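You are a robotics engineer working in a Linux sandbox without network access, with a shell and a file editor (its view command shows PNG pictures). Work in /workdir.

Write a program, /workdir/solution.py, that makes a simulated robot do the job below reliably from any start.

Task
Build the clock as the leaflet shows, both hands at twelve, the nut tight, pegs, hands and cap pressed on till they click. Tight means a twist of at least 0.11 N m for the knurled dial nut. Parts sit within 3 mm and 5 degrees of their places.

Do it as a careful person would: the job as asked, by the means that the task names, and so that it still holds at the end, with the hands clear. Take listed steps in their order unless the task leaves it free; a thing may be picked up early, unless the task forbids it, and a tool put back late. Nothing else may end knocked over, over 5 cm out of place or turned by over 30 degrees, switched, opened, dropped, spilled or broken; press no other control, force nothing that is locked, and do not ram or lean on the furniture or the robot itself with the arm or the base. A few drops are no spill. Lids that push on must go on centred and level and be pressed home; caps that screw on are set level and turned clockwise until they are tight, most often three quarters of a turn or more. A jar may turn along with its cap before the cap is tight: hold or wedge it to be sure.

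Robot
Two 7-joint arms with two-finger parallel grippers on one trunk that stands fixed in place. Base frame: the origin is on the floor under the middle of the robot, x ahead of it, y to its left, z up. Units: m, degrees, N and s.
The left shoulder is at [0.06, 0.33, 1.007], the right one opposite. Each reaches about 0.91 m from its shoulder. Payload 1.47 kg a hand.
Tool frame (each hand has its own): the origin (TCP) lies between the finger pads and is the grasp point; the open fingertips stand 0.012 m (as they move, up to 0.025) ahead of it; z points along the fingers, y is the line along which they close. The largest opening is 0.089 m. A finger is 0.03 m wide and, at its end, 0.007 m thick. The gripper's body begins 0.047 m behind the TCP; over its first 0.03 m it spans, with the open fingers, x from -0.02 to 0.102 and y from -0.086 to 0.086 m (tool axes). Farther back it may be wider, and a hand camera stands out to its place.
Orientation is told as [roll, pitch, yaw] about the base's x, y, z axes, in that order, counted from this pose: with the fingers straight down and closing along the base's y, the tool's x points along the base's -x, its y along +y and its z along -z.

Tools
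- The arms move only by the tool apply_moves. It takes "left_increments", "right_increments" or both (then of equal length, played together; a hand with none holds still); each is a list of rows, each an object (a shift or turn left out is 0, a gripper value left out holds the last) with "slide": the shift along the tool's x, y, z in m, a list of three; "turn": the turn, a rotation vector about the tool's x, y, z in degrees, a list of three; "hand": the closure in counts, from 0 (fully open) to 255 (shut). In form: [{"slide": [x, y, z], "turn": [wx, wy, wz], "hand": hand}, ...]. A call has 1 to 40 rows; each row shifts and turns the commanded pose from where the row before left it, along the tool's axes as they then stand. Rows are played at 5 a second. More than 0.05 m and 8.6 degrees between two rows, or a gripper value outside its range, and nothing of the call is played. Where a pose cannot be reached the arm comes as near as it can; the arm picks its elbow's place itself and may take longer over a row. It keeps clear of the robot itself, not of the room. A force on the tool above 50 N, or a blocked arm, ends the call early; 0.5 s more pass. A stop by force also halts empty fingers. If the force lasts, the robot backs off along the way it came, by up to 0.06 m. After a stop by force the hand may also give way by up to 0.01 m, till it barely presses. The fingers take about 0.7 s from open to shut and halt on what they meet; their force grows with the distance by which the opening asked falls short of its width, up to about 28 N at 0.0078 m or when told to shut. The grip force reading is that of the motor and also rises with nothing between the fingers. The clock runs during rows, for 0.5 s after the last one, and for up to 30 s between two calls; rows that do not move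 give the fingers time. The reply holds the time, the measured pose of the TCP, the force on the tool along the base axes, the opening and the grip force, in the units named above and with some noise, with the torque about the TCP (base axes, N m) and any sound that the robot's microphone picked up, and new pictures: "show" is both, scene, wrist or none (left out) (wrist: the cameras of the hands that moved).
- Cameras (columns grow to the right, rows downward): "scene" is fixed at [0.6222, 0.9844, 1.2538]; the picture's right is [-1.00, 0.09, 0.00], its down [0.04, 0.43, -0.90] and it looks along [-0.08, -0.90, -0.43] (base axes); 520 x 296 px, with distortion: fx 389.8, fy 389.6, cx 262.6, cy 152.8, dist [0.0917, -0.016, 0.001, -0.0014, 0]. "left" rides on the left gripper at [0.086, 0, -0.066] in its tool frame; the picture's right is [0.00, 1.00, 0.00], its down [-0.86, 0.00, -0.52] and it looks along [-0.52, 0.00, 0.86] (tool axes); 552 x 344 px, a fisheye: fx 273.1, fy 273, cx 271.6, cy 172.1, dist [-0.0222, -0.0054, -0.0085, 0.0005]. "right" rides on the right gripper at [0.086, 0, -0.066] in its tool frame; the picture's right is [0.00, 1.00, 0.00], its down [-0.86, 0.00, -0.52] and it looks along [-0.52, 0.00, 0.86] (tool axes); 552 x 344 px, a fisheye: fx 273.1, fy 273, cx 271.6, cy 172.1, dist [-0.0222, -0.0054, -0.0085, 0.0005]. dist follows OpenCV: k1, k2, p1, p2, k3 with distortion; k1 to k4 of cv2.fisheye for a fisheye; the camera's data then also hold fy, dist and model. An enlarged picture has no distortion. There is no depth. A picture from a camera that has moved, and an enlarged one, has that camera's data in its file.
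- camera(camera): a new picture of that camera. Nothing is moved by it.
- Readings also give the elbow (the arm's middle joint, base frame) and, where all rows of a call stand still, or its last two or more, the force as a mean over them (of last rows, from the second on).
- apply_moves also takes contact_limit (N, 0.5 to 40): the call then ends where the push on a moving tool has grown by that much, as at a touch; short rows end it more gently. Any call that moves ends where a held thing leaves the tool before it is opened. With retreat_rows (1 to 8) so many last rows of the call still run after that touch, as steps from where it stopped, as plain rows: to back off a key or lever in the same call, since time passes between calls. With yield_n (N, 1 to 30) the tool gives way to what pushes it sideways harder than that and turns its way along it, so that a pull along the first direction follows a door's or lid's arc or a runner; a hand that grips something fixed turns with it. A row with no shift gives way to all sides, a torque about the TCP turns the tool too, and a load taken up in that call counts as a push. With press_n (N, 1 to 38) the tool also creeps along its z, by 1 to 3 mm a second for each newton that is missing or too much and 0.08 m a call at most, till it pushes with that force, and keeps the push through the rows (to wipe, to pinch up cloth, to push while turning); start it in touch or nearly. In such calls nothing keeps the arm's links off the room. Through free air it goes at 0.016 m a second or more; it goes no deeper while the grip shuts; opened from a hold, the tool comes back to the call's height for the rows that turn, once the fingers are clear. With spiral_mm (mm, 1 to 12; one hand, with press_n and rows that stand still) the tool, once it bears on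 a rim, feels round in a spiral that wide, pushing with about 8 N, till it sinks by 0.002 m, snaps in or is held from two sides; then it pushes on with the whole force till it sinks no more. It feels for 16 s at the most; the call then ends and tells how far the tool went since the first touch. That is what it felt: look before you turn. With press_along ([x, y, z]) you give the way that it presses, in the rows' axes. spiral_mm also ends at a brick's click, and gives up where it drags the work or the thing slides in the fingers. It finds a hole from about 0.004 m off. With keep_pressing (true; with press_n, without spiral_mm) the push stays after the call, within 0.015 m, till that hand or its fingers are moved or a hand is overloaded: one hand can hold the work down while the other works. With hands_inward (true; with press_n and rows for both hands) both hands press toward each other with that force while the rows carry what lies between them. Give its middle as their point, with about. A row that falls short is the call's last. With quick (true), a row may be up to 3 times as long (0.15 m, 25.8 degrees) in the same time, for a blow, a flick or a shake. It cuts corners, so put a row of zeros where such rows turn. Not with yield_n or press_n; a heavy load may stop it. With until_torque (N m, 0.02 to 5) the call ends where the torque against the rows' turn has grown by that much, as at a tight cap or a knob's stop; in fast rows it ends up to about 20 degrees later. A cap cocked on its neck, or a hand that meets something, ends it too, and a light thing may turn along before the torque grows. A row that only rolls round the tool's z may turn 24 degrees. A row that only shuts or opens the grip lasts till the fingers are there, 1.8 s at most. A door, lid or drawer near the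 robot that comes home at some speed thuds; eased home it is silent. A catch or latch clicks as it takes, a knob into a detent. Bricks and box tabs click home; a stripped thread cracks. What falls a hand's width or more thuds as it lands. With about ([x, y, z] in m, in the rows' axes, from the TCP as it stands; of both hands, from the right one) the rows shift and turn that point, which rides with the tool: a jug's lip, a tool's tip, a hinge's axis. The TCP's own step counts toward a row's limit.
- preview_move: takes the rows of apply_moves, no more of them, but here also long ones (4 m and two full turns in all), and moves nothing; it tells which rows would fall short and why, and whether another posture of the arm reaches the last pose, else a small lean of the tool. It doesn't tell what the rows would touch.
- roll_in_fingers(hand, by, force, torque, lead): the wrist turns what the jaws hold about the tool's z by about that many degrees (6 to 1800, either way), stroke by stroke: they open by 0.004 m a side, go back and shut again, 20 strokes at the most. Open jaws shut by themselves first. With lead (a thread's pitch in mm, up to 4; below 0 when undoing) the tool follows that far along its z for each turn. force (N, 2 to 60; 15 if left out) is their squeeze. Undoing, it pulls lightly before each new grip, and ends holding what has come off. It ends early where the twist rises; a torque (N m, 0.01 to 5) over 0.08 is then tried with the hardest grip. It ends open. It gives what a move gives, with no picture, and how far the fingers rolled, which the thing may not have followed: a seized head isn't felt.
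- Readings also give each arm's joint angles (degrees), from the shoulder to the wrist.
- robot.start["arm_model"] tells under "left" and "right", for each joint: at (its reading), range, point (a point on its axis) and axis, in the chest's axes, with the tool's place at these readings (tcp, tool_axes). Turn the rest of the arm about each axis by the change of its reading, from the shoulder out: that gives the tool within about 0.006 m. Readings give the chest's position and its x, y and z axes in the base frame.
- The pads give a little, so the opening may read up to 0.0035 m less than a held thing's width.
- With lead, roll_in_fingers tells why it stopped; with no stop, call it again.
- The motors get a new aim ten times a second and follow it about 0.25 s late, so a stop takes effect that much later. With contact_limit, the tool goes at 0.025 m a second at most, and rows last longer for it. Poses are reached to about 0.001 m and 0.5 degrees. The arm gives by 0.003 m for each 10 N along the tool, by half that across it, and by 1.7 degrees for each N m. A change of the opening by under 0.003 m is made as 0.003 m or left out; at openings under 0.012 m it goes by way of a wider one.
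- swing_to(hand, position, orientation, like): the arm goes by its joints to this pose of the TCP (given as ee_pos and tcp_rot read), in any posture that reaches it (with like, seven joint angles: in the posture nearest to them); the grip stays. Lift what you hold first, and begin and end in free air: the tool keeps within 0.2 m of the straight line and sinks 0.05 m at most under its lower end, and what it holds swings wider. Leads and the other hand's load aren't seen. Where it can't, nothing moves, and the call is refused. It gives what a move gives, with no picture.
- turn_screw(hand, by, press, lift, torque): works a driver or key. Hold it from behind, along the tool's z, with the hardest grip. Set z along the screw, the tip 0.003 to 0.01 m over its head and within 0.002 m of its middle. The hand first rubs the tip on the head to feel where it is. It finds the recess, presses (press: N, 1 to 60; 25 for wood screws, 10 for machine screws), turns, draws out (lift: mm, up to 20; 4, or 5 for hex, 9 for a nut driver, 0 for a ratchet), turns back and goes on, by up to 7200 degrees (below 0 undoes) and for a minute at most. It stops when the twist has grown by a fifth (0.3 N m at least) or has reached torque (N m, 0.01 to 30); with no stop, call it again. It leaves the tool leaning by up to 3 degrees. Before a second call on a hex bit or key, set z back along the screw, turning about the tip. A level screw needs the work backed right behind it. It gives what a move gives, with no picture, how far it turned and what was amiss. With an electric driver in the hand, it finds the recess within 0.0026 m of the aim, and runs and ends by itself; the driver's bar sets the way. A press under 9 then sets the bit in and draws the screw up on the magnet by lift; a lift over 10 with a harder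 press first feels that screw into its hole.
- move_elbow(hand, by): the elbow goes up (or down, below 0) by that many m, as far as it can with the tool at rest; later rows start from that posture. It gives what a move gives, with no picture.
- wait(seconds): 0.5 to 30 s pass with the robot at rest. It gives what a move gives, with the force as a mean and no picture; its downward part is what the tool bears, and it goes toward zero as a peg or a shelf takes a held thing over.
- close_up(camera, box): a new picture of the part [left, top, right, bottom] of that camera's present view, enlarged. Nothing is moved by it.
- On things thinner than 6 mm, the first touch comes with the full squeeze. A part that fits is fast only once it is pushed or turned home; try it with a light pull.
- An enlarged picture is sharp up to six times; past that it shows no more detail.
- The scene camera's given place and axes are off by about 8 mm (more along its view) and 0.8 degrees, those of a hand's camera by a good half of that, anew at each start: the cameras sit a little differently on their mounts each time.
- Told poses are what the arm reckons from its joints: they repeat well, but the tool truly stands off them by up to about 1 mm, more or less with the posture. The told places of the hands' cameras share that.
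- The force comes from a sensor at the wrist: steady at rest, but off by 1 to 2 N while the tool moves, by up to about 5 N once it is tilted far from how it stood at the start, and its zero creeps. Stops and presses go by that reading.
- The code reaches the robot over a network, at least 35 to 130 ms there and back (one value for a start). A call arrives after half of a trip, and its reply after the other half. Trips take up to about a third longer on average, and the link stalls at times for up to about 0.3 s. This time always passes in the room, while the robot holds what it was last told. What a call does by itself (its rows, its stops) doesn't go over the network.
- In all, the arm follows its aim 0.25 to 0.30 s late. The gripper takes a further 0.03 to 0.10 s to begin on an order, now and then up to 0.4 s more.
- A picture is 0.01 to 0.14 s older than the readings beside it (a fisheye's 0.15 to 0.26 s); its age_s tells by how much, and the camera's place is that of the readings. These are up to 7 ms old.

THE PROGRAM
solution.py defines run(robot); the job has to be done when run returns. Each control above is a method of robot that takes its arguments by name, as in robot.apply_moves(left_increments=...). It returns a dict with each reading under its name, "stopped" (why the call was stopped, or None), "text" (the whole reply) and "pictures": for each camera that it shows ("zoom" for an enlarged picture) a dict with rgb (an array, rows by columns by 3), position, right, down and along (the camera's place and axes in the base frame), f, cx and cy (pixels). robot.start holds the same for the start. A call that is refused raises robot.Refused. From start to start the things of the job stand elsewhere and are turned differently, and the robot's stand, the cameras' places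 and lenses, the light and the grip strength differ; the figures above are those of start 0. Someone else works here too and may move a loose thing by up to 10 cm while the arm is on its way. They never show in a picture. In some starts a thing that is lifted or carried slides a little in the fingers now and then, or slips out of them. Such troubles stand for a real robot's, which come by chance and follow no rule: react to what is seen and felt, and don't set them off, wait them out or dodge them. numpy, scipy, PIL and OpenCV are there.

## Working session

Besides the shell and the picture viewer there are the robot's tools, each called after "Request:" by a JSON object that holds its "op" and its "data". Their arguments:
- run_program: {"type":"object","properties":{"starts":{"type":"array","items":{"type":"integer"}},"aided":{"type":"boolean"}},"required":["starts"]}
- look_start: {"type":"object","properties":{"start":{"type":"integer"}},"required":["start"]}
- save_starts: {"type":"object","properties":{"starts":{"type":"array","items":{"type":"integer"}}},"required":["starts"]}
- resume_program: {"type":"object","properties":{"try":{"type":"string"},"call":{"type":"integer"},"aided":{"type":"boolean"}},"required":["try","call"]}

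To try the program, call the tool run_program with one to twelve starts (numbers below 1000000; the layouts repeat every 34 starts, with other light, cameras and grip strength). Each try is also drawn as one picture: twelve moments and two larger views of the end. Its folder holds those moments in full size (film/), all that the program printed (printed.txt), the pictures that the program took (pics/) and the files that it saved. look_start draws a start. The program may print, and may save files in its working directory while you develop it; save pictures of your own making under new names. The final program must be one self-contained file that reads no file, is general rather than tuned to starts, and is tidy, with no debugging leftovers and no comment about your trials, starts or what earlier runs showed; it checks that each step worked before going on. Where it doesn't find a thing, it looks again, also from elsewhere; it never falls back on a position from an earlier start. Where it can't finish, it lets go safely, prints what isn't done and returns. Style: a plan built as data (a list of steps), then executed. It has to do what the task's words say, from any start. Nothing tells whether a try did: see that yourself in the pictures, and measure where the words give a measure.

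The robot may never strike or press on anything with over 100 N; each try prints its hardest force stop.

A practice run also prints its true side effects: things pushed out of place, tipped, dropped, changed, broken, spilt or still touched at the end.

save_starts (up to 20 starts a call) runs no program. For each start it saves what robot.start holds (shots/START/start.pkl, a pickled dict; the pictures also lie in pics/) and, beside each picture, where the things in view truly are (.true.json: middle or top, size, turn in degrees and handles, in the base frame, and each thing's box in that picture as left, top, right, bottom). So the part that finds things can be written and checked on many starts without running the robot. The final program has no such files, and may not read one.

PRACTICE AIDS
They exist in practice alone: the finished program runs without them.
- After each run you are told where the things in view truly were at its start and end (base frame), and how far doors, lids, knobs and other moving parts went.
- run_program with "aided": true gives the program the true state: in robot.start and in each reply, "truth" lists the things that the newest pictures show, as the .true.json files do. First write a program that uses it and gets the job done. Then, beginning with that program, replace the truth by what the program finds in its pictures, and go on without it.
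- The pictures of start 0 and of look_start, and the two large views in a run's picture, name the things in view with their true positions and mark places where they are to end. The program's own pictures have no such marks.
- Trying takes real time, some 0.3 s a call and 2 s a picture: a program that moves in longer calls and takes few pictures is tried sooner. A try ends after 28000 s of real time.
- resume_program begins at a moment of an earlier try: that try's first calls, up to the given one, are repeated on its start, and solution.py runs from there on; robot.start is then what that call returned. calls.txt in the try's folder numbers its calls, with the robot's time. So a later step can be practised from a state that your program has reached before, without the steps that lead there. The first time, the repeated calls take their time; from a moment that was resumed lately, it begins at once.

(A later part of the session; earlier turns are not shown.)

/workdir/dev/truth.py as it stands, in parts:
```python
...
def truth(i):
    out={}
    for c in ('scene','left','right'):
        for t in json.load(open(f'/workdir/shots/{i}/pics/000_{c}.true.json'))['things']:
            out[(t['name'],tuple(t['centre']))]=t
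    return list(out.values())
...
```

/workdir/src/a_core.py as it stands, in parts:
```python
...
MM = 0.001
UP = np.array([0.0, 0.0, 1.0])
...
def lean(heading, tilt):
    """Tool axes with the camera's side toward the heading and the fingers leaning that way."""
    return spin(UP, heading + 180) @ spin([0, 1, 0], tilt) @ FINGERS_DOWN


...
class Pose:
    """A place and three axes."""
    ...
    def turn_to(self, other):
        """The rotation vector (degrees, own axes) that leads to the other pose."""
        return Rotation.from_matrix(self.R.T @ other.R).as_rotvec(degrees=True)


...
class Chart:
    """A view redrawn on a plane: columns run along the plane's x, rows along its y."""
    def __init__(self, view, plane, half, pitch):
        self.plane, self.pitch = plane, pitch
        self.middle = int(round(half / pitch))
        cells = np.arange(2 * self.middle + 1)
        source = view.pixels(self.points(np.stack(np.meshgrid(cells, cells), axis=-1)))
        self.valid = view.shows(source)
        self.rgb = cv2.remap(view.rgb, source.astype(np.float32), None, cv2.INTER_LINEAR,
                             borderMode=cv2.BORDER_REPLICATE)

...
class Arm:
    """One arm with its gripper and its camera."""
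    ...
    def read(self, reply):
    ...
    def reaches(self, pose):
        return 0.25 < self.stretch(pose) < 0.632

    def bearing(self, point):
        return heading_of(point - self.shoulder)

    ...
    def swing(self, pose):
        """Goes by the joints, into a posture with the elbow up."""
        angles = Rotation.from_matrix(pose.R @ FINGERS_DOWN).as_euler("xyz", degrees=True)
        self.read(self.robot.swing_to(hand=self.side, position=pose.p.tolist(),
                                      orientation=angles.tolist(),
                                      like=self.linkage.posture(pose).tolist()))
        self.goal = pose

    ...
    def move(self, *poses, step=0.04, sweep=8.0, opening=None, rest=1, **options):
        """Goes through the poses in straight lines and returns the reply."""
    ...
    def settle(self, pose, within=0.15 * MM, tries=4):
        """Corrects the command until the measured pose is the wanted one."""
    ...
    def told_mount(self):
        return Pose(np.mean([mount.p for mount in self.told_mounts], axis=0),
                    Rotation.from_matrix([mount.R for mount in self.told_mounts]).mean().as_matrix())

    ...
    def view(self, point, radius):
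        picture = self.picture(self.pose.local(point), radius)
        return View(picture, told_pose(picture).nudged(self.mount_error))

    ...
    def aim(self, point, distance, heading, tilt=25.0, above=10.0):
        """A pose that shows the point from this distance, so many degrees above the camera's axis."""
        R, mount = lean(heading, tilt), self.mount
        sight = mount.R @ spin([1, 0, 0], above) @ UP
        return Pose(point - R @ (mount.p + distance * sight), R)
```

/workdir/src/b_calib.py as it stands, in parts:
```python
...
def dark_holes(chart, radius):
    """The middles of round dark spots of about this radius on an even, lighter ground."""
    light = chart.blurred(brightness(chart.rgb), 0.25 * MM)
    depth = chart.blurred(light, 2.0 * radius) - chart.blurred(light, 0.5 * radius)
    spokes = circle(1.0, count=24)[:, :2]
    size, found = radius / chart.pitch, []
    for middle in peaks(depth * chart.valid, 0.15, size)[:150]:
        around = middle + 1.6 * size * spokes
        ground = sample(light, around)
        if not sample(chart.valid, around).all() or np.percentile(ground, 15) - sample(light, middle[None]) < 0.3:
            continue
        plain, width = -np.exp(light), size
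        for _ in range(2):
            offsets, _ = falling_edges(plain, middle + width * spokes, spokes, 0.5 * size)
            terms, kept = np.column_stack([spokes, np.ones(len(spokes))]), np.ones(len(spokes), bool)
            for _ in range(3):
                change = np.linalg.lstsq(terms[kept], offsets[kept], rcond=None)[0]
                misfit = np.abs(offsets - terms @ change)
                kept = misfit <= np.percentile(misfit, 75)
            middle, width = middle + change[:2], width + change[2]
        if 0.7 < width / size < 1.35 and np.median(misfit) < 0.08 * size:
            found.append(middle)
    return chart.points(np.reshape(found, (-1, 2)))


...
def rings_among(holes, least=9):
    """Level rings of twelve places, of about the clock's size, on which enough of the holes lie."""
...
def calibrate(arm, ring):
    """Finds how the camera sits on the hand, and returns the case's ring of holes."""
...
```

View /workdir/v/a.png

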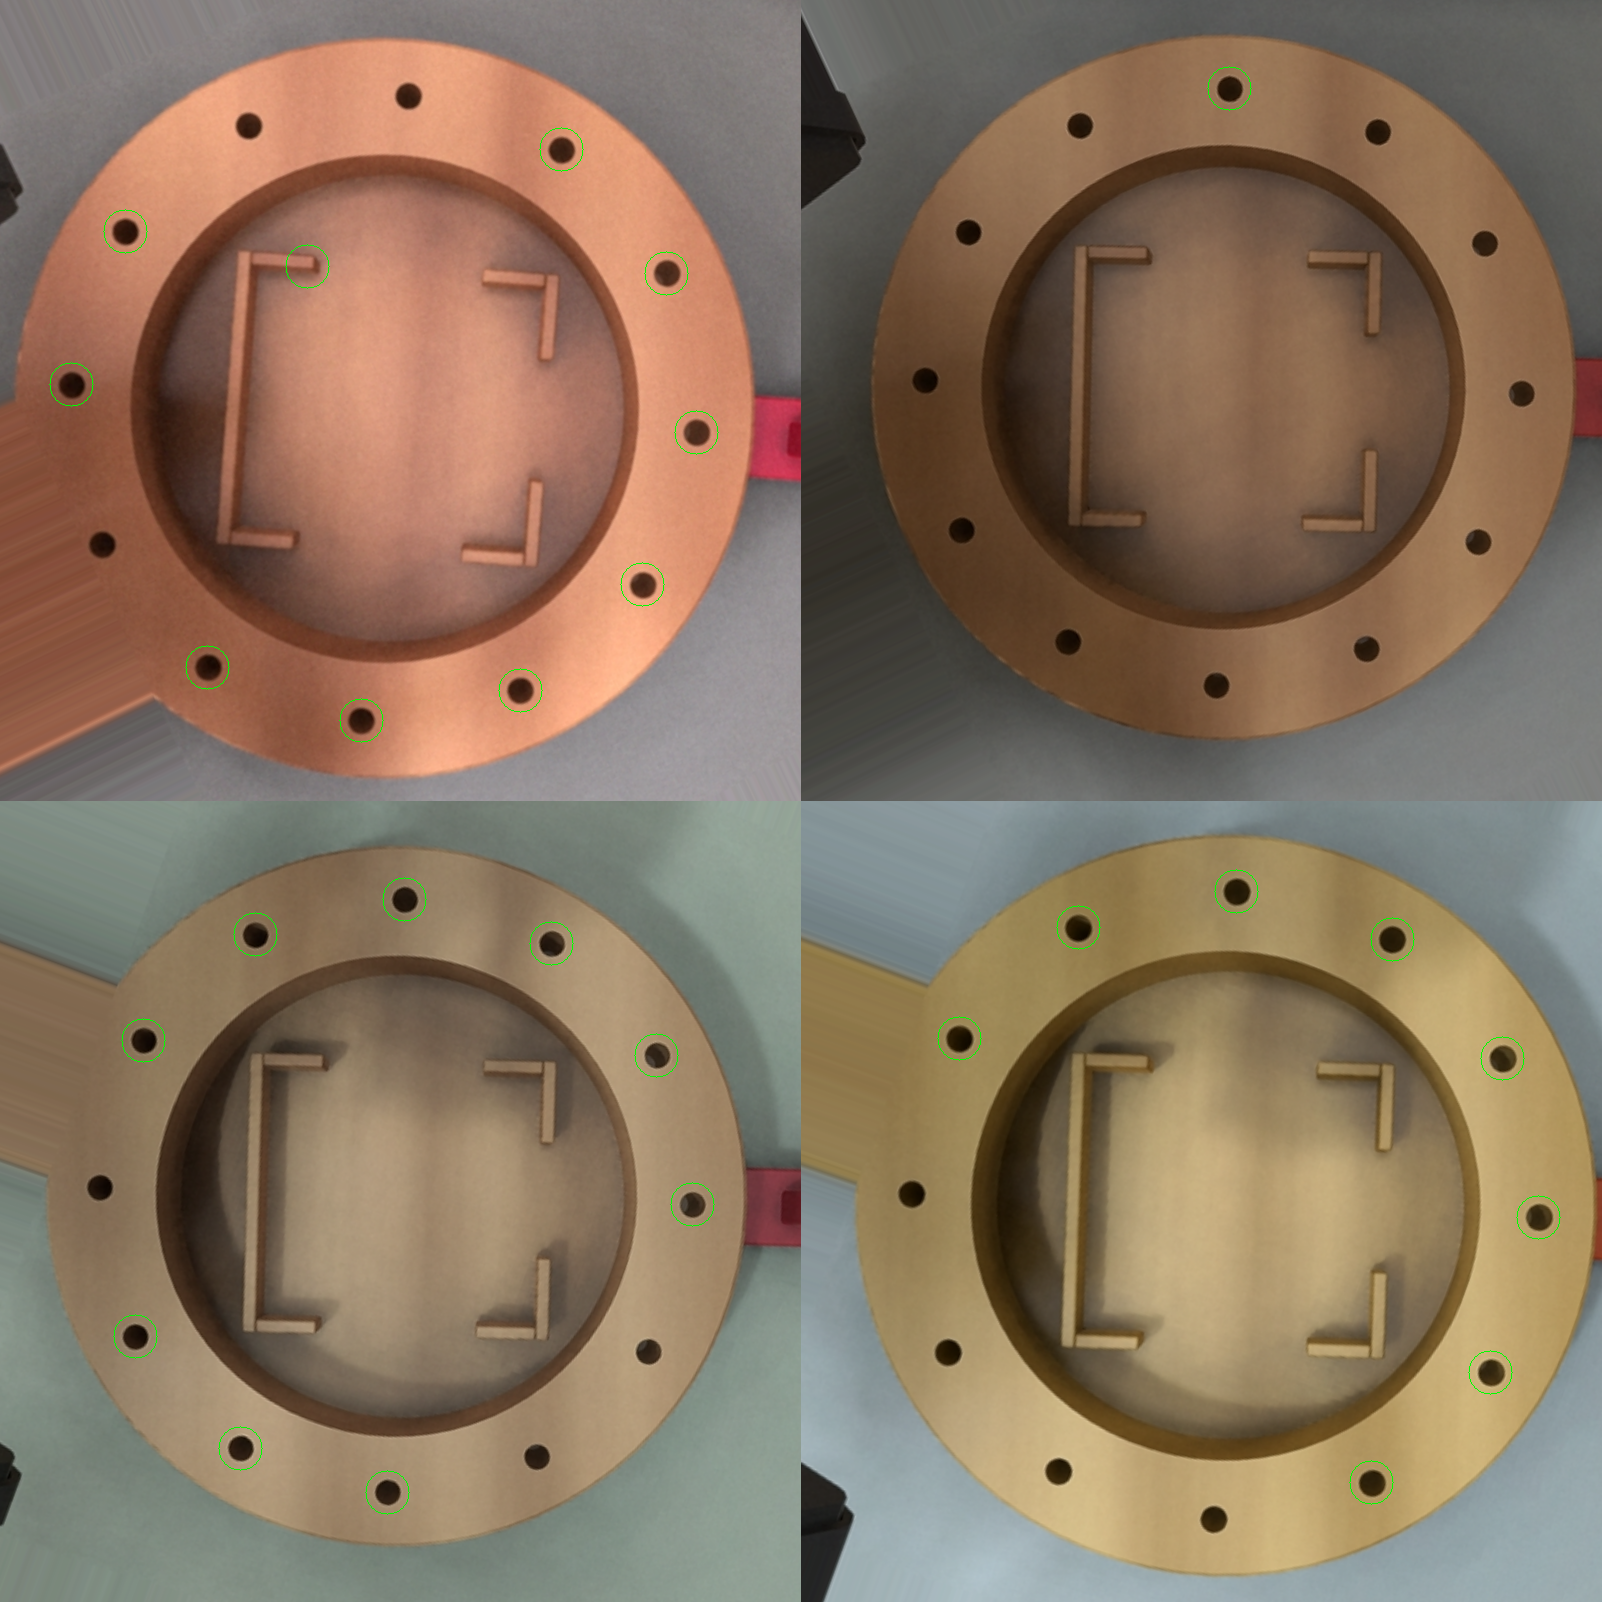

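```bash
cd /workdir && sed -i 's/self.valid = view.shows(source)/self.valid = view.shows(source).astype(np.float32)/' src/a_core.py && sed -i 's/if not sample(chart.valid, around).all() or/if sample(chart.valid, around).min() < 0.5 or/' src/b_calib.py && python3 dev/t1.py
```

```text
0 left [(12, 11), (12, 11), (12, 11), (13, 12), (10, 10), (13, 12), (12, 12)] [0.05 0.   0.   0.01] [-0.08 -0.07 -0.04] [-0.01  0.01 -0.02] 163 0.24 0.8s
0 right [(12, 12), (12, 12), (10, 10), (12, 12), (12, 12), (10, 10), (13, 12)] [ 0.07  0.03  0.   -0.02] [ 0.02 -0.08  0.05] [ 0.   -0.01  0.01] 188 0.22 0.8s
2 left [(10, 10), (11, 10), (10, 10), (12, 11), (9, 9), (9, 9), (11, 11)] [ 0.06 -0.17  0.06 -0.01] [ 0.14  0.01 -0.05] [ 0.03 -0.    0.01] 165 0.35 0.8s
2 right [(10, 10), (10, 10), (10, 10), (10, 10), (9, 9), (11, 10), (12, 12)] [-0.   -0.03  0.02 -0.02] [0.01 0.04 0.04] [0.01 0.   0.01] 182 0.21 0.8s
4 left [(10, 10), (11, 10), (10, 10), (10, 10), (10, 10), (11, 11), (11, 11)] [-0.   -0.03  0.07  0.03] [ 0.04 -0.02 -0.19] [-0.  0.  0.] 147 0.27 0.7s
4 right [(11, 11), (11, 11), (12, 10), (12, 12), (12, 12), (10, 10), (12, 12)] [ 0.03 -0.02 -0.01 -0.  ] [-0.02 -0.11 -0.  ] [-0.02  0.01  0.01] 184 0.37 0.8s
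6 left [(11, 11), (10, 9), (11, 11), (12, 11), (10, 10), (13, 12), (11, 11)] [-0.04 -0.02 -0.13 -0.02] [ 0.   -0.01  0.2 ] [-0.    0.01 -0.01] 165 0.25 0.8s
6 right [(10, 10), (10, 10), (10, 10), (14, 12), (11, 11), (10, 10), (12, 12)] [-0.    0.03 -0.06 -0.03] [-0.04  0.06  0.15] [ 0.02  0.   -0.01] 173 0.29 0.8s
7 left [(12, 12), (12, 12), (12, 12), (12, 12), (12, 12), (14, 12), (12, 12)] [-0.02  0.    0.01  0.01] [ 0.03  0.13 -0.01] [ 0.03 -0.01  0.  ] 155 0.28 0.7s
7 right [(12, 12), (12, 12), (12, 12), (12, 12), (12, 12), (12, 12), (12, 12)] [ 0.01 -0.02 -0.02 -0.01] [ 0.07 -0.01  0.05] [ 0.   -0.01 -0.02] 184 0.20 0.7s
8 left [(12, 11), (11, 11), (11, 11), (13, 12), (10, 10), (13, 11), (13, 12)] [-0.02 -0.03 -0.01 -0.  ] [-0.03  0.18  0.05] [ 0.04  0.02 -0.01] 163 0.23 0.8s
8 right [(10, 10), (11, 10), (11, 10), (12, 12), (12, 12), (10, 10), (13, 12)] [0.02 0.02 0.08 0.02] [-0.02  0.05 -0.17] [0.02 0.   0.  ] 162 0.25 0.7s
10 left [(13, 12), (12, 12), (12, 12), (12, 12), (12, 12), (13, 12), (12, 12)] [-0.01  0.05 -0.13 -0.02] [0.04 0.06 0.2 ] [ 0.01 -0.01 -0.04] 172 0.21 0.8s
10 right [(12, 12), (13, 12), (12, 12), (12, 12), (14, 12), (12, 12), (12, 12)] [-0.08 -0.02 -0.12 -0.01] [-0.06  0.08  0.16] [0.   0.01 0.03] 189 0.40 0.8s
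13 left [(11, 11), (11, 11), (12, 11), (12, 12), (10, 10), (12, 12), (12, 12)] [ 0.09  0.01 -0.07 -0.01] [-0.01 -0.    0.13] [ 0.02 -0.01 -0.02] 177 0.22 0.7s
13 right [(12, 12), (15, 12), (14, 11), (12, 12), (13, 12), (11, 11), (12, 12)] [-0.02  0.07  0.02 -0.  ] [-0.07  0.1  -0.02] [ 0.02 -0.   -0.  ] 189 0.27 0.8s
```

```bash
cd /workdir && df -h . | tail -1 && du -sh runs/008_start0 && cat > dev/rec.py <<'EOF'


# ---- development harness
import pickle, time, traceback, base64, zlib
np.set_printoptions(precision=4, suppress=True, linewidth=170)
_LOG = []
def log(*a):
    with open('log.txt', 'a') as f: print('[%d %.0fs]' % (REC.n, REC.t), *a, file=f)
def keep(tag, **kw):
    with open('keep.pkl', 'ab') as f: pickle.dump(dict(tag=tag, n=REC.n, npic=REC.npic, **kw), f)
class Recorder:
    def __init__(s, robot, n=0):
        s._r = robot; s.start = robot.start; s.Refused = robot.Refused; s.n = n; s.npic = 0; s.t = 0; s.truth = {}; s.last = None
        s._put('start', {}, robot.start)
    def _put(s, name, kw, reply):
        r = {k: v for k, v in reply.items() if k != 'pictures'}
        r['pictures'] = {c: {k: v for k, v in p.items() if k != 'rgb'} for c, p in reply.get('pictures', {}).items()}
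        s.npic += len(r['pictures']); s.t = reply.get('time', s.t); s.last = reply
        if reply.get('pictures'):
            for t in reply.get('truth', []): s.truth[t['name'], tuple(t['centre'])] = t
        with open('calls.pkl', 'ab') as f: pickle.dump((name, kw, r), f)
    def __getattr__(s, name):
        if name.startswith('__'): raise AttributeError(name)
        def call(**kw):
            try: reply = getattr(s._r, name)(**kw)
            except s.Refused as e:
                s.n += 1; s._put(name, kw, {'refused': str(e)}); log('REFUSED', name, e); raise
            s.n += 1; s._put(name, kw, reply)
            return reply
        return call
    def __reduce__(s): return (_rec, ())
def _rec(): return REC
def things(name): return [t for t in REC.truth.values() if name in t['name']]
def said(reply):
    return [l for l in reply['text'].split('\n') if l.strip() and not l.startswith(('left_', 'right_', 'time', 'chest'))]
EOF
cat > dev/s1.py <<'EOF'
def run(robot):
    global REC
    REC = robot = Recorder(robot)
    L, R = Arm(robot, 'left'), Arm(robot, 'right')
    rest = {'left': Pose([0.48, 0.38, 1.0], lean(0, 25)), 'right': Pose([0.48, -0.38, 1.0], lean(0, 25))}
    L.swing(rest['left']); R.swing(rest['right'])
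    spot = np.array([0.67, 0.0, 0.76])
    R.move(R.aim(spot, 0.36, R.bearing(spot), 25, 5), rest=3)
    v = R.view(spot, 0.22); keep('search', view=v.pose, side='right')
    rings = rings_among(dark_holes(Chart(v, Pose(spot), 0.28, 0.6 * MM), 2.6 * MM))
    log(rings)
    ring = min(rings, key=lambda r: abs(r[1]))
    out = {}
    for A in (R, L):
        ring = calibrate(A, ring); log(A.side, ring, A.mount_error); out[A.side] = (ring, A.mount_error, A.told_mount.p, A.told_mount.R)
        v = A.view(ring[:3] + [0.04, 0, 0], 0.1); keep('case', side=A.side)
        if A is R:
            for k, d in enumerate(([0, 0, -0.02], [0.01, 0, 0], [0, 0, -0.02], [0, 0.01, 0], [0, 0, 0.02])):
                g = Pose(A.goal.p + d, A.goal.R); A.move(g, step=0.01); e = [np.r_[(A.pose.p - g.p) * 1000, g.turn_to(A.pose)].round(2)]
                for j in range(3):
                    A.settle(g, 0.00001, 1); e.append(np.r_[(A.pose.p - g.p) * 1000, g.turn_to(A.pose)].round(2))
                log('settle', d, *e)
        A.move(rest[A.side])
    keep('calib', out=out)
    z = ring[2] - 0.018
    for A, spots in ((R, ([0.55, -0.13], [0.55, -0.35], [0.77, -0.35], [0.77, -0.13])), (L, ([0.55, 0.33], [0.73, 0.33]))):
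        for s in spots:
            P = np.r_[s, z]; A.move(A.aim(P, 0.28, A.bearing(P), 25, 5), rest=3); A.view(P, 0.16); keep('survey', side=A.side, P=P)
    names = [(L, n) for n in ('movement', 'rubber', 'brass', 'printed')] + [(R, n) for n in ('nut', 'cap', 'short', 'long')]
    todo = [(A, t) for A, n in names for t in things(n)[:1]] + [(R, t) for t in things('orange')[:2] + things('teal')[:3]]
    for A, t in todo:
        if A is R and np.linalg.norm(L.goal.p - rest['left'].p) > 0.01: L.move(rest['left'])
        P = np.array(t['centre']); big = max(t['size'])
        for tilt, above in ((12, 3), (32, -8)):
            g = A.aim(P, 0.17 + 0.5 * big, A.bearing(P), tilt, above)
            while not A.reaches(g): tilt += 3; g = A.aim(P, 0.17 + 0.5 * big, A.bearing(P), tilt, above)
            A.move(g, rest=3); A.view(P, 0.025 + 0.5 * big); keep('close', side=A.side, thing=t)
    keep('truth', truth=list(REC.truth.values()))
    print(sorted((t['name'], t['tilt']) for t in REC.truth.values() if 'peg' not in t['name'] and t['tilt']), len(REC.truth))
EOF
cat src/a_core.py src/b_calib.py dev/rec.py dev/s1.py > solution.py
```

```text
/dev/vda        252G  1.8G   80G   3% /
43M	runs/008_start0
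```

Request:
{"op": "run_program", "data": {"starts": [3], "aided": true}}

```text
start 3: the program crashed; ended at 11 s after 4 calls; force stops 0; side effects: none; picture: runs/009_start3/film.png
truly, at the start (base frame, m): clock case middle [0.73, -0.094, 0.766], turned -98.0 degrees; clock movement middle [0.661, 0.161, 0.782], turned -92.0 degrees; printed clock dial middle [0.801, 0.232, 0.791], turned -92.0 degrees; rubber washer middle [0.653, 0.247, 0.765], turned -92.0 degrees; brass washer middle [0.656, 0.318, 0.765], turned -92.0 degrees; teal hour peg middle [0.553, -0.354, 0.768], turned -95.0 degrees; teal hour peg middle [0.56, -0.417, 0.761], turned -159.0 degrees; orange hour peg middle [0.605, -0.359, 0.768], turned -95.0 degrees; teal hour peg middle [0.638, -0.258, 0.761], turned 49.0 degrees; teal hour peg middle [0.597, -0.236, 0.762], turned -43.0 degrees; orange hour peg middle [0.687, -0.273, 0.761], turned 9.0 degrees; teal hour peg middle [0.609, -0.311, 0.768], turned -95.0 degrees; teal hour peg middle [0.628, -0.393, 0.761], turned -58.0 degrees; orange hour peg middle [0.698, -0.435, 0.761], turned 22.0 degrees; teal hour peg middle [0.661, -0.316, 0.768], turned -95.0 degrees; teal hour peg middle [0.657, -0.364, 0.768], turned -95.0 degrees
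truly, at the end (base frame, m): clock case middle [0.73, -0.094, 0.766], turned -98.0 degrees; clock movement middle [0.661, 0.161, 0.782], turned -92.0 degrees; printed clock dial middle [0.801, 0.232, 0.791], turned -92.0 degrees; rubber washer middle [0.653, 0.247, 0.765], turned -92.0 degrees; brass washer middle [0.656, 0.318, 0.765], turned -92.0 degrees; teal hour peg middle [0.553, -0.354, 0.768], turned -95.0 degrees; teal hour peg middle [0.56, -0.417, 0.761], turned -159.0 degrees; orange hour peg middle [0.605, -0.359, 0.768], turned -95.0 degrees; teal hour peg middle [0.638, -0.258, 0.761], turned 49.0 degrees; teal hour peg middle [0.597, -0.236, 0.762], turned -43.0 degrees; orange hour peg middle [0.687, -0.273, 0.761], turned 9.0 degrees; teal hour peg middle [0.609, -0.311, 0.768], turned -95.0 degrees; teal hour peg middle [0.628, -0.393, 0.761], turned -58.0 degrees; orange hour peg middle [0.698, -0.435, 0.761], turned 22.0 degrees; teal hour peg middle [0.661, -0.316, 0.768], turned -95.0 degrees; teal hour peg middle [0.657, -0.364, 0.768], turned -95.0 degrees
Traceback (most recent call last):
  File "solution.py", line 567, in run
    v = R.view(spot, 0.22); keep('search', view=v.pose, side='right')
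                            ~~~~^^^^^^^^^^^^^^^^^^^^^^^^^^^^^^^^^^^^^
  File "solution.py", line 533, in keep
    with open('keep.pkl', 'ab') as f: pickle.dump(dict(tag=tag, n=REC.n, npic=REC.npic, **kw), f)
                                      ~~~~~~~~~~~^^^^^^^^^^^^^^^^^^^^^^^^^^^^^^^^^^^^^^^^^^^^^^^^
_pickle.PicklingError: Can't pickle <class '<run_path>.Pose'>: import of module '<run_path>' failed
```

```bash
cd /workdir && cat > dev/head.py <<'EOF'
import sys, types
__name__ = 'sol'
class _M(types.ModuleType):
    def __getattr__(s, k):
        try: return globals()[k]
        except KeyError: raise AttributeError(k)
sys.modules['sol'] = _M('sol')
EOF
cat dev/head.py src/a_core.py src/b_calib.py dev/rec.py dev/s1.py > solution.py
```

```text
(no output)
```

Request:
{"op": "run_program", "data": {"starts": [3], "aided": true}}

```text
start 3: the program crashed; ended at 75 s after 64 calls; force stops 0; side effects: none; picture: runs/010_start3/film.png
truly, at the start (base frame, m): clock case middle [0.73, -0.094, 0.766], turned -98.0 degrees; clock movement middle [0.661, 0.161, 0.782], turned -92.0 degrees; printed clock dial middle [0.801, 0.232, 0.791], turned -92.0 degrees; rubber washer middle [0.653, 0.247, 0.765], turned -92.0 degrees; brass washer middle [0.656, 0.318, 0.765], turned -92.0 degrees; teal hour peg middle [0.553, -0.354, 0.768], turned -95.0 degrees; teal hour peg middle [0.56, -0.417, 0.761], turned -159.0 degrees; orange hour peg middle [0.605, -0.359, 0.768], turned -95.0 degrees; teal hour peg middle [0.638, -0.258, 0.761], turned 49.0 degrees; teal hour peg middle [0.597, -0.236, 0.762], turned -43.0 degrees; orange hour peg middle [0.687, -0.273, 0.761], turned 9.0 degrees; teal hour peg middle [0.609, -0.311, 0.768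], turned -95.0 degrees; teal hour peg middle [0.628, -0.393, 0.761], turned -58.0 degrees; orange hour peg middle [0.698, -0.435, 0.761], turned 22.0 degrees; teal hour peg middle [0.661, -0.316, 0.768], turned -95.0 degrees; teal hour peg middle [0.657, -0.364, 0.768], turned -95.0 degrees
truly, at the end (base frame, m): clock case middle [0.666, -0.034, 0.766], turned -98.0 degrees; clock movement middle [0.661, 0.161, 0.782], turned -92.0 degrees; printed clock dial middle [0.801, 0.232, 0.791], turned -92.0 degrees; rubber washer middle [0.653, 0.247, 0.765], turned -92.0 degrees; brass washer middle [0.656, 0.318, 0.765], turned -92.0 degrees; teal hour peg middle [0.553, -0.354, 0.768], turned -95.0 degrees; teal hour peg middle [0.56, -0.417, 0.761], turned -159.0 degrees; orange hour peg middle [0.605, -0.359, 0.768], turned -95.0 degrees; teal hour peg middle [0.638, -0.258, 0.761], turned 49.0 degrees; teal hour peg middle [0.597, -0.236, 0.762], turned -43.0 degrees; orange hour peg middle [0.687, -0.273, 0.761], turned 9.0 degrees; teal hour peg middle [0.609, -0.311, 0.768], turned -95.0 degrees; teal hour peg middle [0.628, -0.393, 0.761], turned -58.0 degrees; orange hour peg middle [0.698, -0.435, 0.761], turned 22.0 degrees; teal hour peg middle [0.661, -0.316, 0.768], turned -95.0 degrees; teal hour peg middle [0.657, -0.364, 0.768], turned -95.0 degrees
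Traceback (most recent call last):
  File "solution.py", line 580, in run
    ring = calibrate(A, ring); log(A.side, ring, A.mount_error); out[A.side] = (ring, A.mount_error, A.told_mount.p, A.told_mount.R)
  File "solution.py", line 525, in calibrate
    raise Trouble("the case's holes are not seen well enough")
sol.Trouble: the case's holes are not seen well enough
```

```bash
cd /workdir && cat runs/010_start3/log.txt; cat > dev/load.py <<'EOF'
import pickle,glob,cv2,numpy as np,os
def stream(f):
    out=[]
    if not os.path.exists(f): return out
    with open(f,'rb') as h:
        while True:
            try: out.append(pickle.load(h))
            except EOFError: return out
def rundir(k): return glob.glob(f'/workdir/runs/{k}*')[0] if not os.path.isdir(str(k)) else k
def calls(k):
    d=rundir(k); C=stream(d+'/calls.pkl'); files=sorted(glob.glob(d+'/pics/*.png'),key=lambda f:int(os.path.basename(f).split('_')[0]))
    z=[f for f in files if 'zoom' in f]; i=0
    for name,kw,r in C:
        for c,p in r['pictures'].items():
            if c=='zoom': p['file']=z[i] if i<len(z) else None; i+=1
    return C
def rgb(p): return cv2.imread(p['file'])[:,:,::-1].copy()
EOF
python3 - <<'EOF'
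import sys; sys.path.insert(0,'/workdir/dev')
from load import *
C=calls('010_start3'); last=None
for i,(n,kw,r) in enumerate(C):
    c=[t['centre'] for t in r.get('truth',[]) if t['name']=='clock case']
    print(i,n,r.get('time'),r.get('right_ee_pos'),r.get('left_ee_pos'),c,[p.get('file','')[-12:] for p in r['pictures'].values()]) if (c and c!=last) or n=='apply_moves' and i<30 else 0
    last=c or last
EOF
```

```text
[4 10s] [array([   0.7115,   -0.091 ,    0.76  ,    0.0628, -158.384 ])]
[23 29s] right [   0.7109   -0.0919    0.7738    0.0608 -157.9019] [ 0.0013  0.003  -0.0014  0.0022  0.0062 -0.0083]
[28 34s] settle [0, 0, -0.02] [-0.29 -0.32  0.12  0.02 -0.   -0.05] [ 0.31  0.58  0.42  0.02 -0.   -0.05] [-0.49 -0.12  0.12  0.02 -0.   -0.05] [ 0.81 -0.52 -0.88  0.02 -0.   -0.05]
[32 38s] settle [0.01, 0, 0] [-0.04  0.24  0.28  0.09 -0.   -0.2 ] [-0.04 -0.16  0.28 -0.12 -0.    0.25] [ 0.06 -0.16 -0.72  0.09 -0.   -0.2 ] [-0.04 -0.06  0.38  0.09 -0.   -0.2 ]
[36 43s] settle [0, 0, -0.02] [ 0.02 -0.25  0.3   0.16 -0.   -0.35] [ 0.02 -0.25  0.4  -0.05 -0.    0.11] [ 0.12 -0.15 -0.5  -0.05 -0.    0.11] [-0.98  0.25  0.5  -0.05 -0.    0.11]
[40 47s] settle [0, 0.01, 0] [-0.11  0.    0.52  0.01 -0.   -0.03] [-0.11 -0.4  -0.28  0.01 -0.   -0.03] [ 0.49  0.6   0.72  0.01 -0.   -0.03] [-0.11 -0.4  -0.68 -0.03 -0.    0.06]
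[44 52s] settle [0, 0, 0.02] [ 0.38 -0.19  0.97  0.05  0.1  -0.12] [-0.72  0.11 -0.33  0.05 -0.   -0.12] [ 0.08 -0.29 -0.73  0.01 -0.   -0.03] [ 0.68  0.31  0.47 -0.16 -0.    0.34]
0 start 0.0 [0.4322, -0.3133, 1.037] [0.4542, 0.0878, 1.047] [[0.73, -0.094, 0.766]] ['', '', '']
3 apply_moves 10.4 [0.6297, -0.0221, 1.0226] [0.4801, 0.3804, 1.0003] [[0.73, -0.094, 0.766]] []
5 apply_moves 12.5 [0.6433, -0.1162, 0.9622] [0.4801, 0.3802, 1.0002] [[0.73, -0.094, 0.766]] []
7 apply_moves 14.4 [0.6289, -0.0683, 0.9224] [0.4802, 0.3803, 1.0002] [[0.73, -0.094, 0.766]] []
9 apply_moves 16.4 [0.6631, -0.1623, 0.9225] [0.4803, 0.3801, 1.0002] [[0.73, -0.094, 0.766]] []
11 apply_moves 18.6 [0.6493, -0.1656, 0.908] [0.4803, 0.3801, 1.0002] [[0.73, -0.094, 0.766]] []
13 apply_moves 21.6 [0.6163, -0.0753, 0.9082] [0.4803, 0.3801, 1.0002] [[0.73, -0.094, 0.766]] []
15 apply_moves 23.9 [0.6501, -0.114, 0.8626] [0.4803, 0.3802, 1.0002] [[0.73, -0.094, 0.766]] []
17 apply_moves 25.7 [0.6501, -0.1141, 0.8627] [0.4803, 0.3801, 1.0002] [[0.73, -0.094, 0.766]] []
19 apply_moves 27.3 [0.6501, -0.1141, 0.8627] [0.4803, 0.3801, 1.0002] [[0.73, -0.094, 0.766]] []
21 apply_moves 28.9 [0.6501, -0.1141, 0.8627] [0.4803, 0.3801, 1.0002] [[0.73, -0.094, 0.766]] []
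25 apply_moves 30.9 [0.6498, -0.1145, 0.8426] [0.4803, 0.3801, 1.0002] [[0.73, -0.094, 0.766]] []
26 apply_moves 32.0 [0.6504, -0.1136, 0.8429] [0.4803, 0.3801, 1.0002] [[0.73, -0.094, 0.766]] []
27 apply_moves 33.0 [0.6496, -0.1143, 0.8426] [0.4803, 0.3801, 1.0002] [[0.73, -0.094, 0.766]] []
28 apply_moves 34.1 [0.6509, -0.1147, 0.8416] [0.4803, 0.3801, 1.0002] [[0.695, -0.061, 0.766]] []
29 apply_moves 35.3 [0.6605, -0.1141, 0.8421] [0.4803, 0.3801, 1.0002] [[0.666, -0.034, 0.766]] []
```

View /workdir/runs/010_start3/film.png

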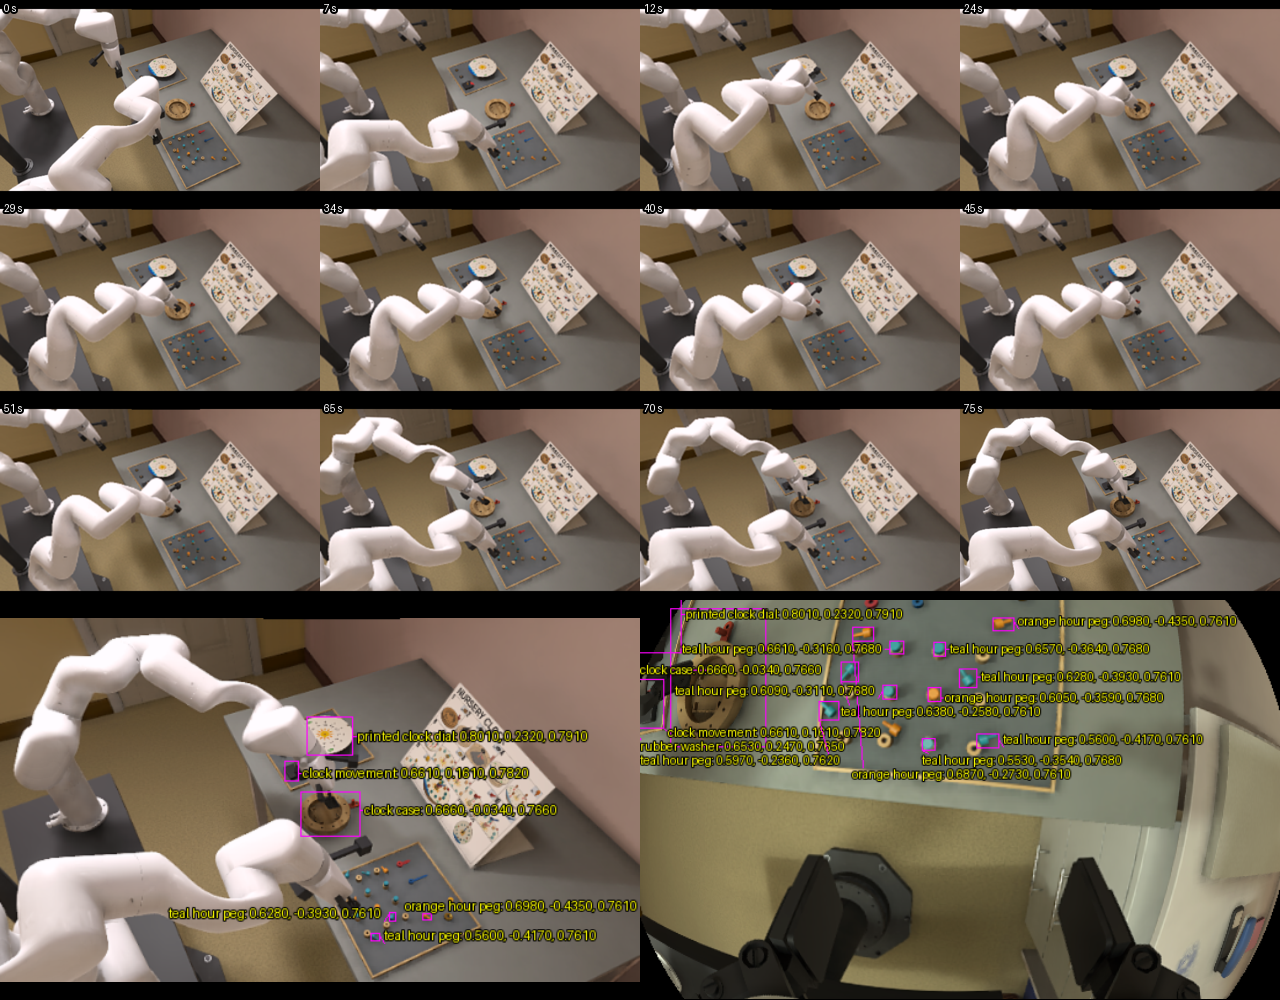

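```bash
cd /workdir && cat > dev/s2.py <<'EOF'
def run(robot):
    global REC
    REC = robot = Recorder(robot)
    A = Arm(robot, 'right'); rng = np.random.default_rng(0)
    A.swing(Pose([0.6, -0.2, 0.95], lean(10, 25)))
    err = lambda g: (A.pose.p - g.p) * 1000
    def trial(name, f, n=8):
        E = []
        for k in range(n):
            g = Pose(np.array([0.68, -0.08, 0.93]) + rng.uniform(-1, 1, 3) * [0.04, 0.06, 0.005], lean(20 + rng.uniform(-20, 20), 25))
            A.move(g + UP * 0.02); e = f(g); E.append(np.linalg.norm(np.array(e)[:, :2], axis=1))
            if k < 3: log(name, *[np.round(x, 1) for x in e])
        log(name, 'rms xy', np.sqrt(np.mean(np.square(E), 0)).round(2))
    def hold(g):
        A.move(g, step=0.01); e = [err(g)]
        for j in range(6): A.read(robot.wait(seconds=1.0)); e.append(err(g))
        return e
    def still(g):
        A.move(g, step=0.01); e = [err(g)]
        for j in range(6): A.move(g); e.append(err(g))
        return e
    def gain(k):
        def f(g):
            A.move(g, step=0.01); e = [err(g)]
            for j in range(6): A.move(A.goal + (g.p - A.pose.p) * k); e.append(err(g))
            return e
        return f
    def slow(g):
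        A.move(g + UP * 0.012, step=0.01); e = [err(g + UP * 0.012)]
        for j in range(6): h = g + UP * (0.010 - 0.002 * j); A.move(h, step=0.0005, rest=0); e.append(err(h))
        return e
    def repeat(g):
        e = []
        for j in range(5): A.move(g + UP * 0.006, g, step=0.003); e.append(err(g))
        return e
    def learn(g):
        e = []; c = g
        for j in range(5): A.move(c + UP * 0.006, c, step=0.003); e.append(err(g)); c = c + (g.p - A.pose.p) * 0.8
        return e
    trial('hold', hold); trial('still', still); trial('gain.5', gain(0.5)); trial('gain.25', gain(0.25)); trial('slow', slow); trial('repeat', repeat); trial('learn', learn)
EOF
cat dev/head.py src/a_core.py src/b_calib.py dev/rec.py dev/s2.py > solution.py
```

```text
(no output)
```

Request:
{"op": "run_program", "data": {"starts": [0], "aided": true}}

```text
start 0: the program ran to its end; ended at 593 s after 417 calls; force stops 0; side effects: none; picture: runs/011_start0/film.png
truly, at the start (base frame, m): clock case middle [0.693, 0.034, 0.76], turned -89.0 degrees; clock movement middle [0.548, 0.281, 0.776], turned -90.0 degrees; printed clock dial middle [0.684, 0.358, 0.785], turned -90.0 degrees; rubber washer middle [0.537, 0.366, 0.759], turned -90.0 degrees; brass washer middle [0.537, 0.438, 0.759], turned -90.0 degrees; teal hour peg middle [0.505, -0.272, 0.75], turned -152.0 degrees; teal hour peg middle [0.547, -0.298, 0.76], turned -145.0 degrees; orange hour peg middle [0.627, -0.226, 0.762], turned -87.0 degrees; teal hour peg middle [0.588, -0.113, 0.756], turned -77.0 degrees; orange hour peg middle [0.693, -0.076, 0.75], turned -32.0 degrees; teal hour peg middle [0.603, -0.165, 0.756], turned -175.0 degrees; teal hour peg middle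 [0.63, -0.273, 0.762], turned -87.0 degrees; orange hour peg middle [0.645, -0.324, 0.756], turned -108.0 degrees; orange hour peg middle [0.573, -0.181, 0.762], turned -87.0 degrees; knurled dial nut middle [0.774, -0.379, 0.748], turned 60.0 degrees; short hour hand middle [0.754, -0.129, 0.753], turned -87.0 degrees
truly, at the end (base frame, m): clock case middle [0.693, 0.034, 0.76], turned -89.0 degrees; clock movement middle [0.548, 0.281, 0.776], turned -90.0 degrees; printed clock dial middle [0.684, 0.358, 0.785], turned -90.0 degrees; rubber washer middle [0.537, 0.366, 0.759], turned -90.0 degrees; brass washer middle [0.537, 0.438, 0.759], turned -90.0 degrees; teal hour peg middle [0.505, -0.272, 0.75], turned -152.0 degrees; teal hour peg middle [0.547, -0.298, 0.76], turned -145.0 degrees; orange hour peg middle [0.627, -0.226, 0.762], turned -87.0 degrees; teal hour peg middle [0.622, -0.131, 0.762], turned -87.0 degrees; teal hour peg middle [0.588, -0.113, 0.756], turned -77.0 degrees; orange hour peg middle [0.693, -0.076, 0.75], turned -32.0 degrees; teal hour peg middle [0.603, -0.165, 0.756], turned -175.0 degrees; teal hour peg middle [0.63, -0.273, 0.762], turned -87.0 degrees; orange hour peg middle [0.645, -0.324, 0.756], turned -108.0 degrees; teal hour peg middle [0.692, -0.162, 0.756], turned 34.0 degrees; teal hour peg middle [0.68, -0.223, 0.762], turned -87.0 degrees
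```

```bash
cd /workdir && cat runs/011_start0/log.txt
```

```text
[9 16s] hold [-0.1 -0.5  0.1] [-0.1 -0.5  0.1] [-0.1 -0.5  0.1] [-0.1 -0.5  0.1] [-0.1 -0.5  0.1] [-0.1 -0.5  0.1] [-0.1 -0.5  0.1]
[17 29s] hold [-0.1  0.1  0.1] [-0.1  0.1  0.2] [-0.1  0.1  0.2] [-0.1  0.1  0.2] [-0.1  0.1  0.2] [-0.1  0.1  0.2] [-0.1  0.1  0.2]
[25 41s] hold [ 0.  -0.6 -0.1] [ 0.  -0.4  0.1] [ 0.  -0.4  0.1] [ 0.  -0.4  0.1] [ 0.  -0.4  0.1] [ 0.  -0.4  0.1] [ 0.  -0.4  0.1]
[65 103s] hold rms xy [0.38 0.35 0.35 0.35 0.34 0.35 0.35]
[73 112s] still [ 0.2 -0.4  0.3] [ 0.3 -0.3  0.7] [ 0.3 -0.3  0.7] [ 0.3 -0.3  0.7] [ 0.2 -0.3  0.7] [ 0.2 -0.2  0.7] [ 0.2 -0.3  0.7]
[81 120s] still [-0.2 -0.   1.4] [-0.2 -0.   1.5] [-0.2 -0.   1.4] [-0.2 -0.   1.4] [-0.2 -0.   1.4] [-0.2 -0.   1.4] [-0.2 -0.   1.4]
[89 129s] still [-0.1  0.2  1.5] [-0.   0.2  1.5] [-0.1  0.2  1.5] [-0.   0.2  1.5] [-0.1  0.2  1.5] [-0.1  0.2  1.5] [-0.1  0.2  1.5]
[129 174s] still rms xy [0.34 0.36 0.36 0.38 0.35 0.36 0.37]
[137 183s] gain.5 [0.2 0.1 2.4] [0.2 0.1 1.2] [ 0.2 -0.   0.2] [ 0.2 -0.   0.4] [ 0.2 -0.   0.3] [-0.6  0.1  0.3] [-0.6  0.1  0.2]
[145 191s] gain.5 [-0.7  0.1  2. ] [ 0.6 -0.2  1.1] [ 0.6 -0.2  1.1] [-0.6  0.1  0.1] [ 0.6 -0.2  0. ] [-0.2  0.1  0.1] [-0.1  0.1 -0.1]
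[153 202s] gain.5 [ 0.2 -0.2  3.3] [0.5 0.  1.3] [-0.6 -0.1  0.4] [ 0.1 -0.3  0.3] [ 0.1 -0.2  0.3] [ 0.1 -0.2  0.3] [ 0.3 -0.2 -0.8]
[193 244s] gain.5 rms xy [0.44 0.36 0.46 0.4  0.51 0.44 0.53]
[201 252s] gain.25 [ 0.1 -0.5  3.3] [ 0.1 -0.3  2.4] [ 0.1 -0.3  2.6] [0.3 0.7 1.5] [ 0.1 -0.6  0.6] [ 0.1 -0.5  0.6] [0.3 0.7 0.5]
[209 261s] gain.25 [-0.4  0.6 -0.8] [-0.2  0.5 -0.3] [-0.3  0.5 -0.4] [-0.3  0.5 -0.4] [-0.6 -0.4 -0.4] [-0.6 -0.3 -0.5] [ 0.1  0.  -0. ]
[217 270s] gain.25 [-0.3  0.4 -0.6] [-0.2  0.3 -0.3] [-0.2  0.3 -0.4] [-0.2  0.3 -0.4] [-0.2  0.3 -0.4] [-0.2  0.3 -0.3] [-0.2  0.3 -0.4]
[257 314s] gain.25 rms xy [0.85 0.64 0.65 0.59 0.54 0.54 0.54]
[265 326s] slow [-0.8  0.5  0.8] [-1.1  0.6  0.4] [-0.7  0.6  0.3] [-0.9  0.8 -1.2] [-1.   0.6 -0.2] [-1.2  0.6 -0.6] [-1.2  0.6 -2.1]
[273 338s] slow [-0.9  0.3 -1. ] [-1.1  0.3 -1.2] [-1.1  0.2 -1.4] [-1.1  0.2 -1.9] [-1.2 -0.1 -2.1] [-1.4  0.  -2.7] [-1.5 -0.1 -2.5]
[281 350s] slow [-1.5  0.2 -2.3] [-1.4 -0.1 -2.5] [-1.5  0.1 -2.7] [-1.7  0.2 -3.2] [-2.   0.2 -3.8] [ 0.2 -0.3 -0.3] [ 0.1 -0.1 -0.8]
[321 410s] slow rms xy [0.83 0.93 0.89 0.97 1.05 0.83 0.85]
[327 422s] repeat [-1.  -0.1 -3. ] [-1.  -0.2 -2.9] [-0.9 -0.3 -3. ] [-0.9 -0.4 -2.6] [-0.7 -0.5 -2.8]
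[333 433s] repeat [-0.9 -0.4 -2.8] [-0.9 -0.3 -3. ] [-0.9 -0.2 -2.6] [-0.9 -0.1 -3.1] [-1.   0.  -2.7]
[339 445s] repeat [-0.7  0.2 -2.3] [-0.8  0.1 -2.5] [-0.8  0.1 -2.3] [-1.2  0.1 -2.3] [-1.2  0.1 -2.2]
[369 504s] repeat rms xy [1.03 0.94 0.94 1.02 0.96]
[375 515s] learn [-1.3 -0.1 -1.4] [-0.3  0.   0.4] [0.2 0.2 0.4] [ 0.   0.2 -0.1] [ 0.1 -0.3 -0.1]
[381 526s] learn [-0.9  0.3 -0.6] [-0.2  0.1 -0.2] [0.5 0.3 0.2] [ 0.3 -0.   0.2] [-0.  -0.   0.1]
[387 538s] learn [-0.4  0.6  0.3] [-0.8 -0.2 -0.6] [ 0.  -0.2  0.8] [ 0.6 -0.1 -0.2] [ 0.1 -0.2  0.1]
[417 593s] learn rms xy [0.92 0.43 0.37 0.37 0.43]
```

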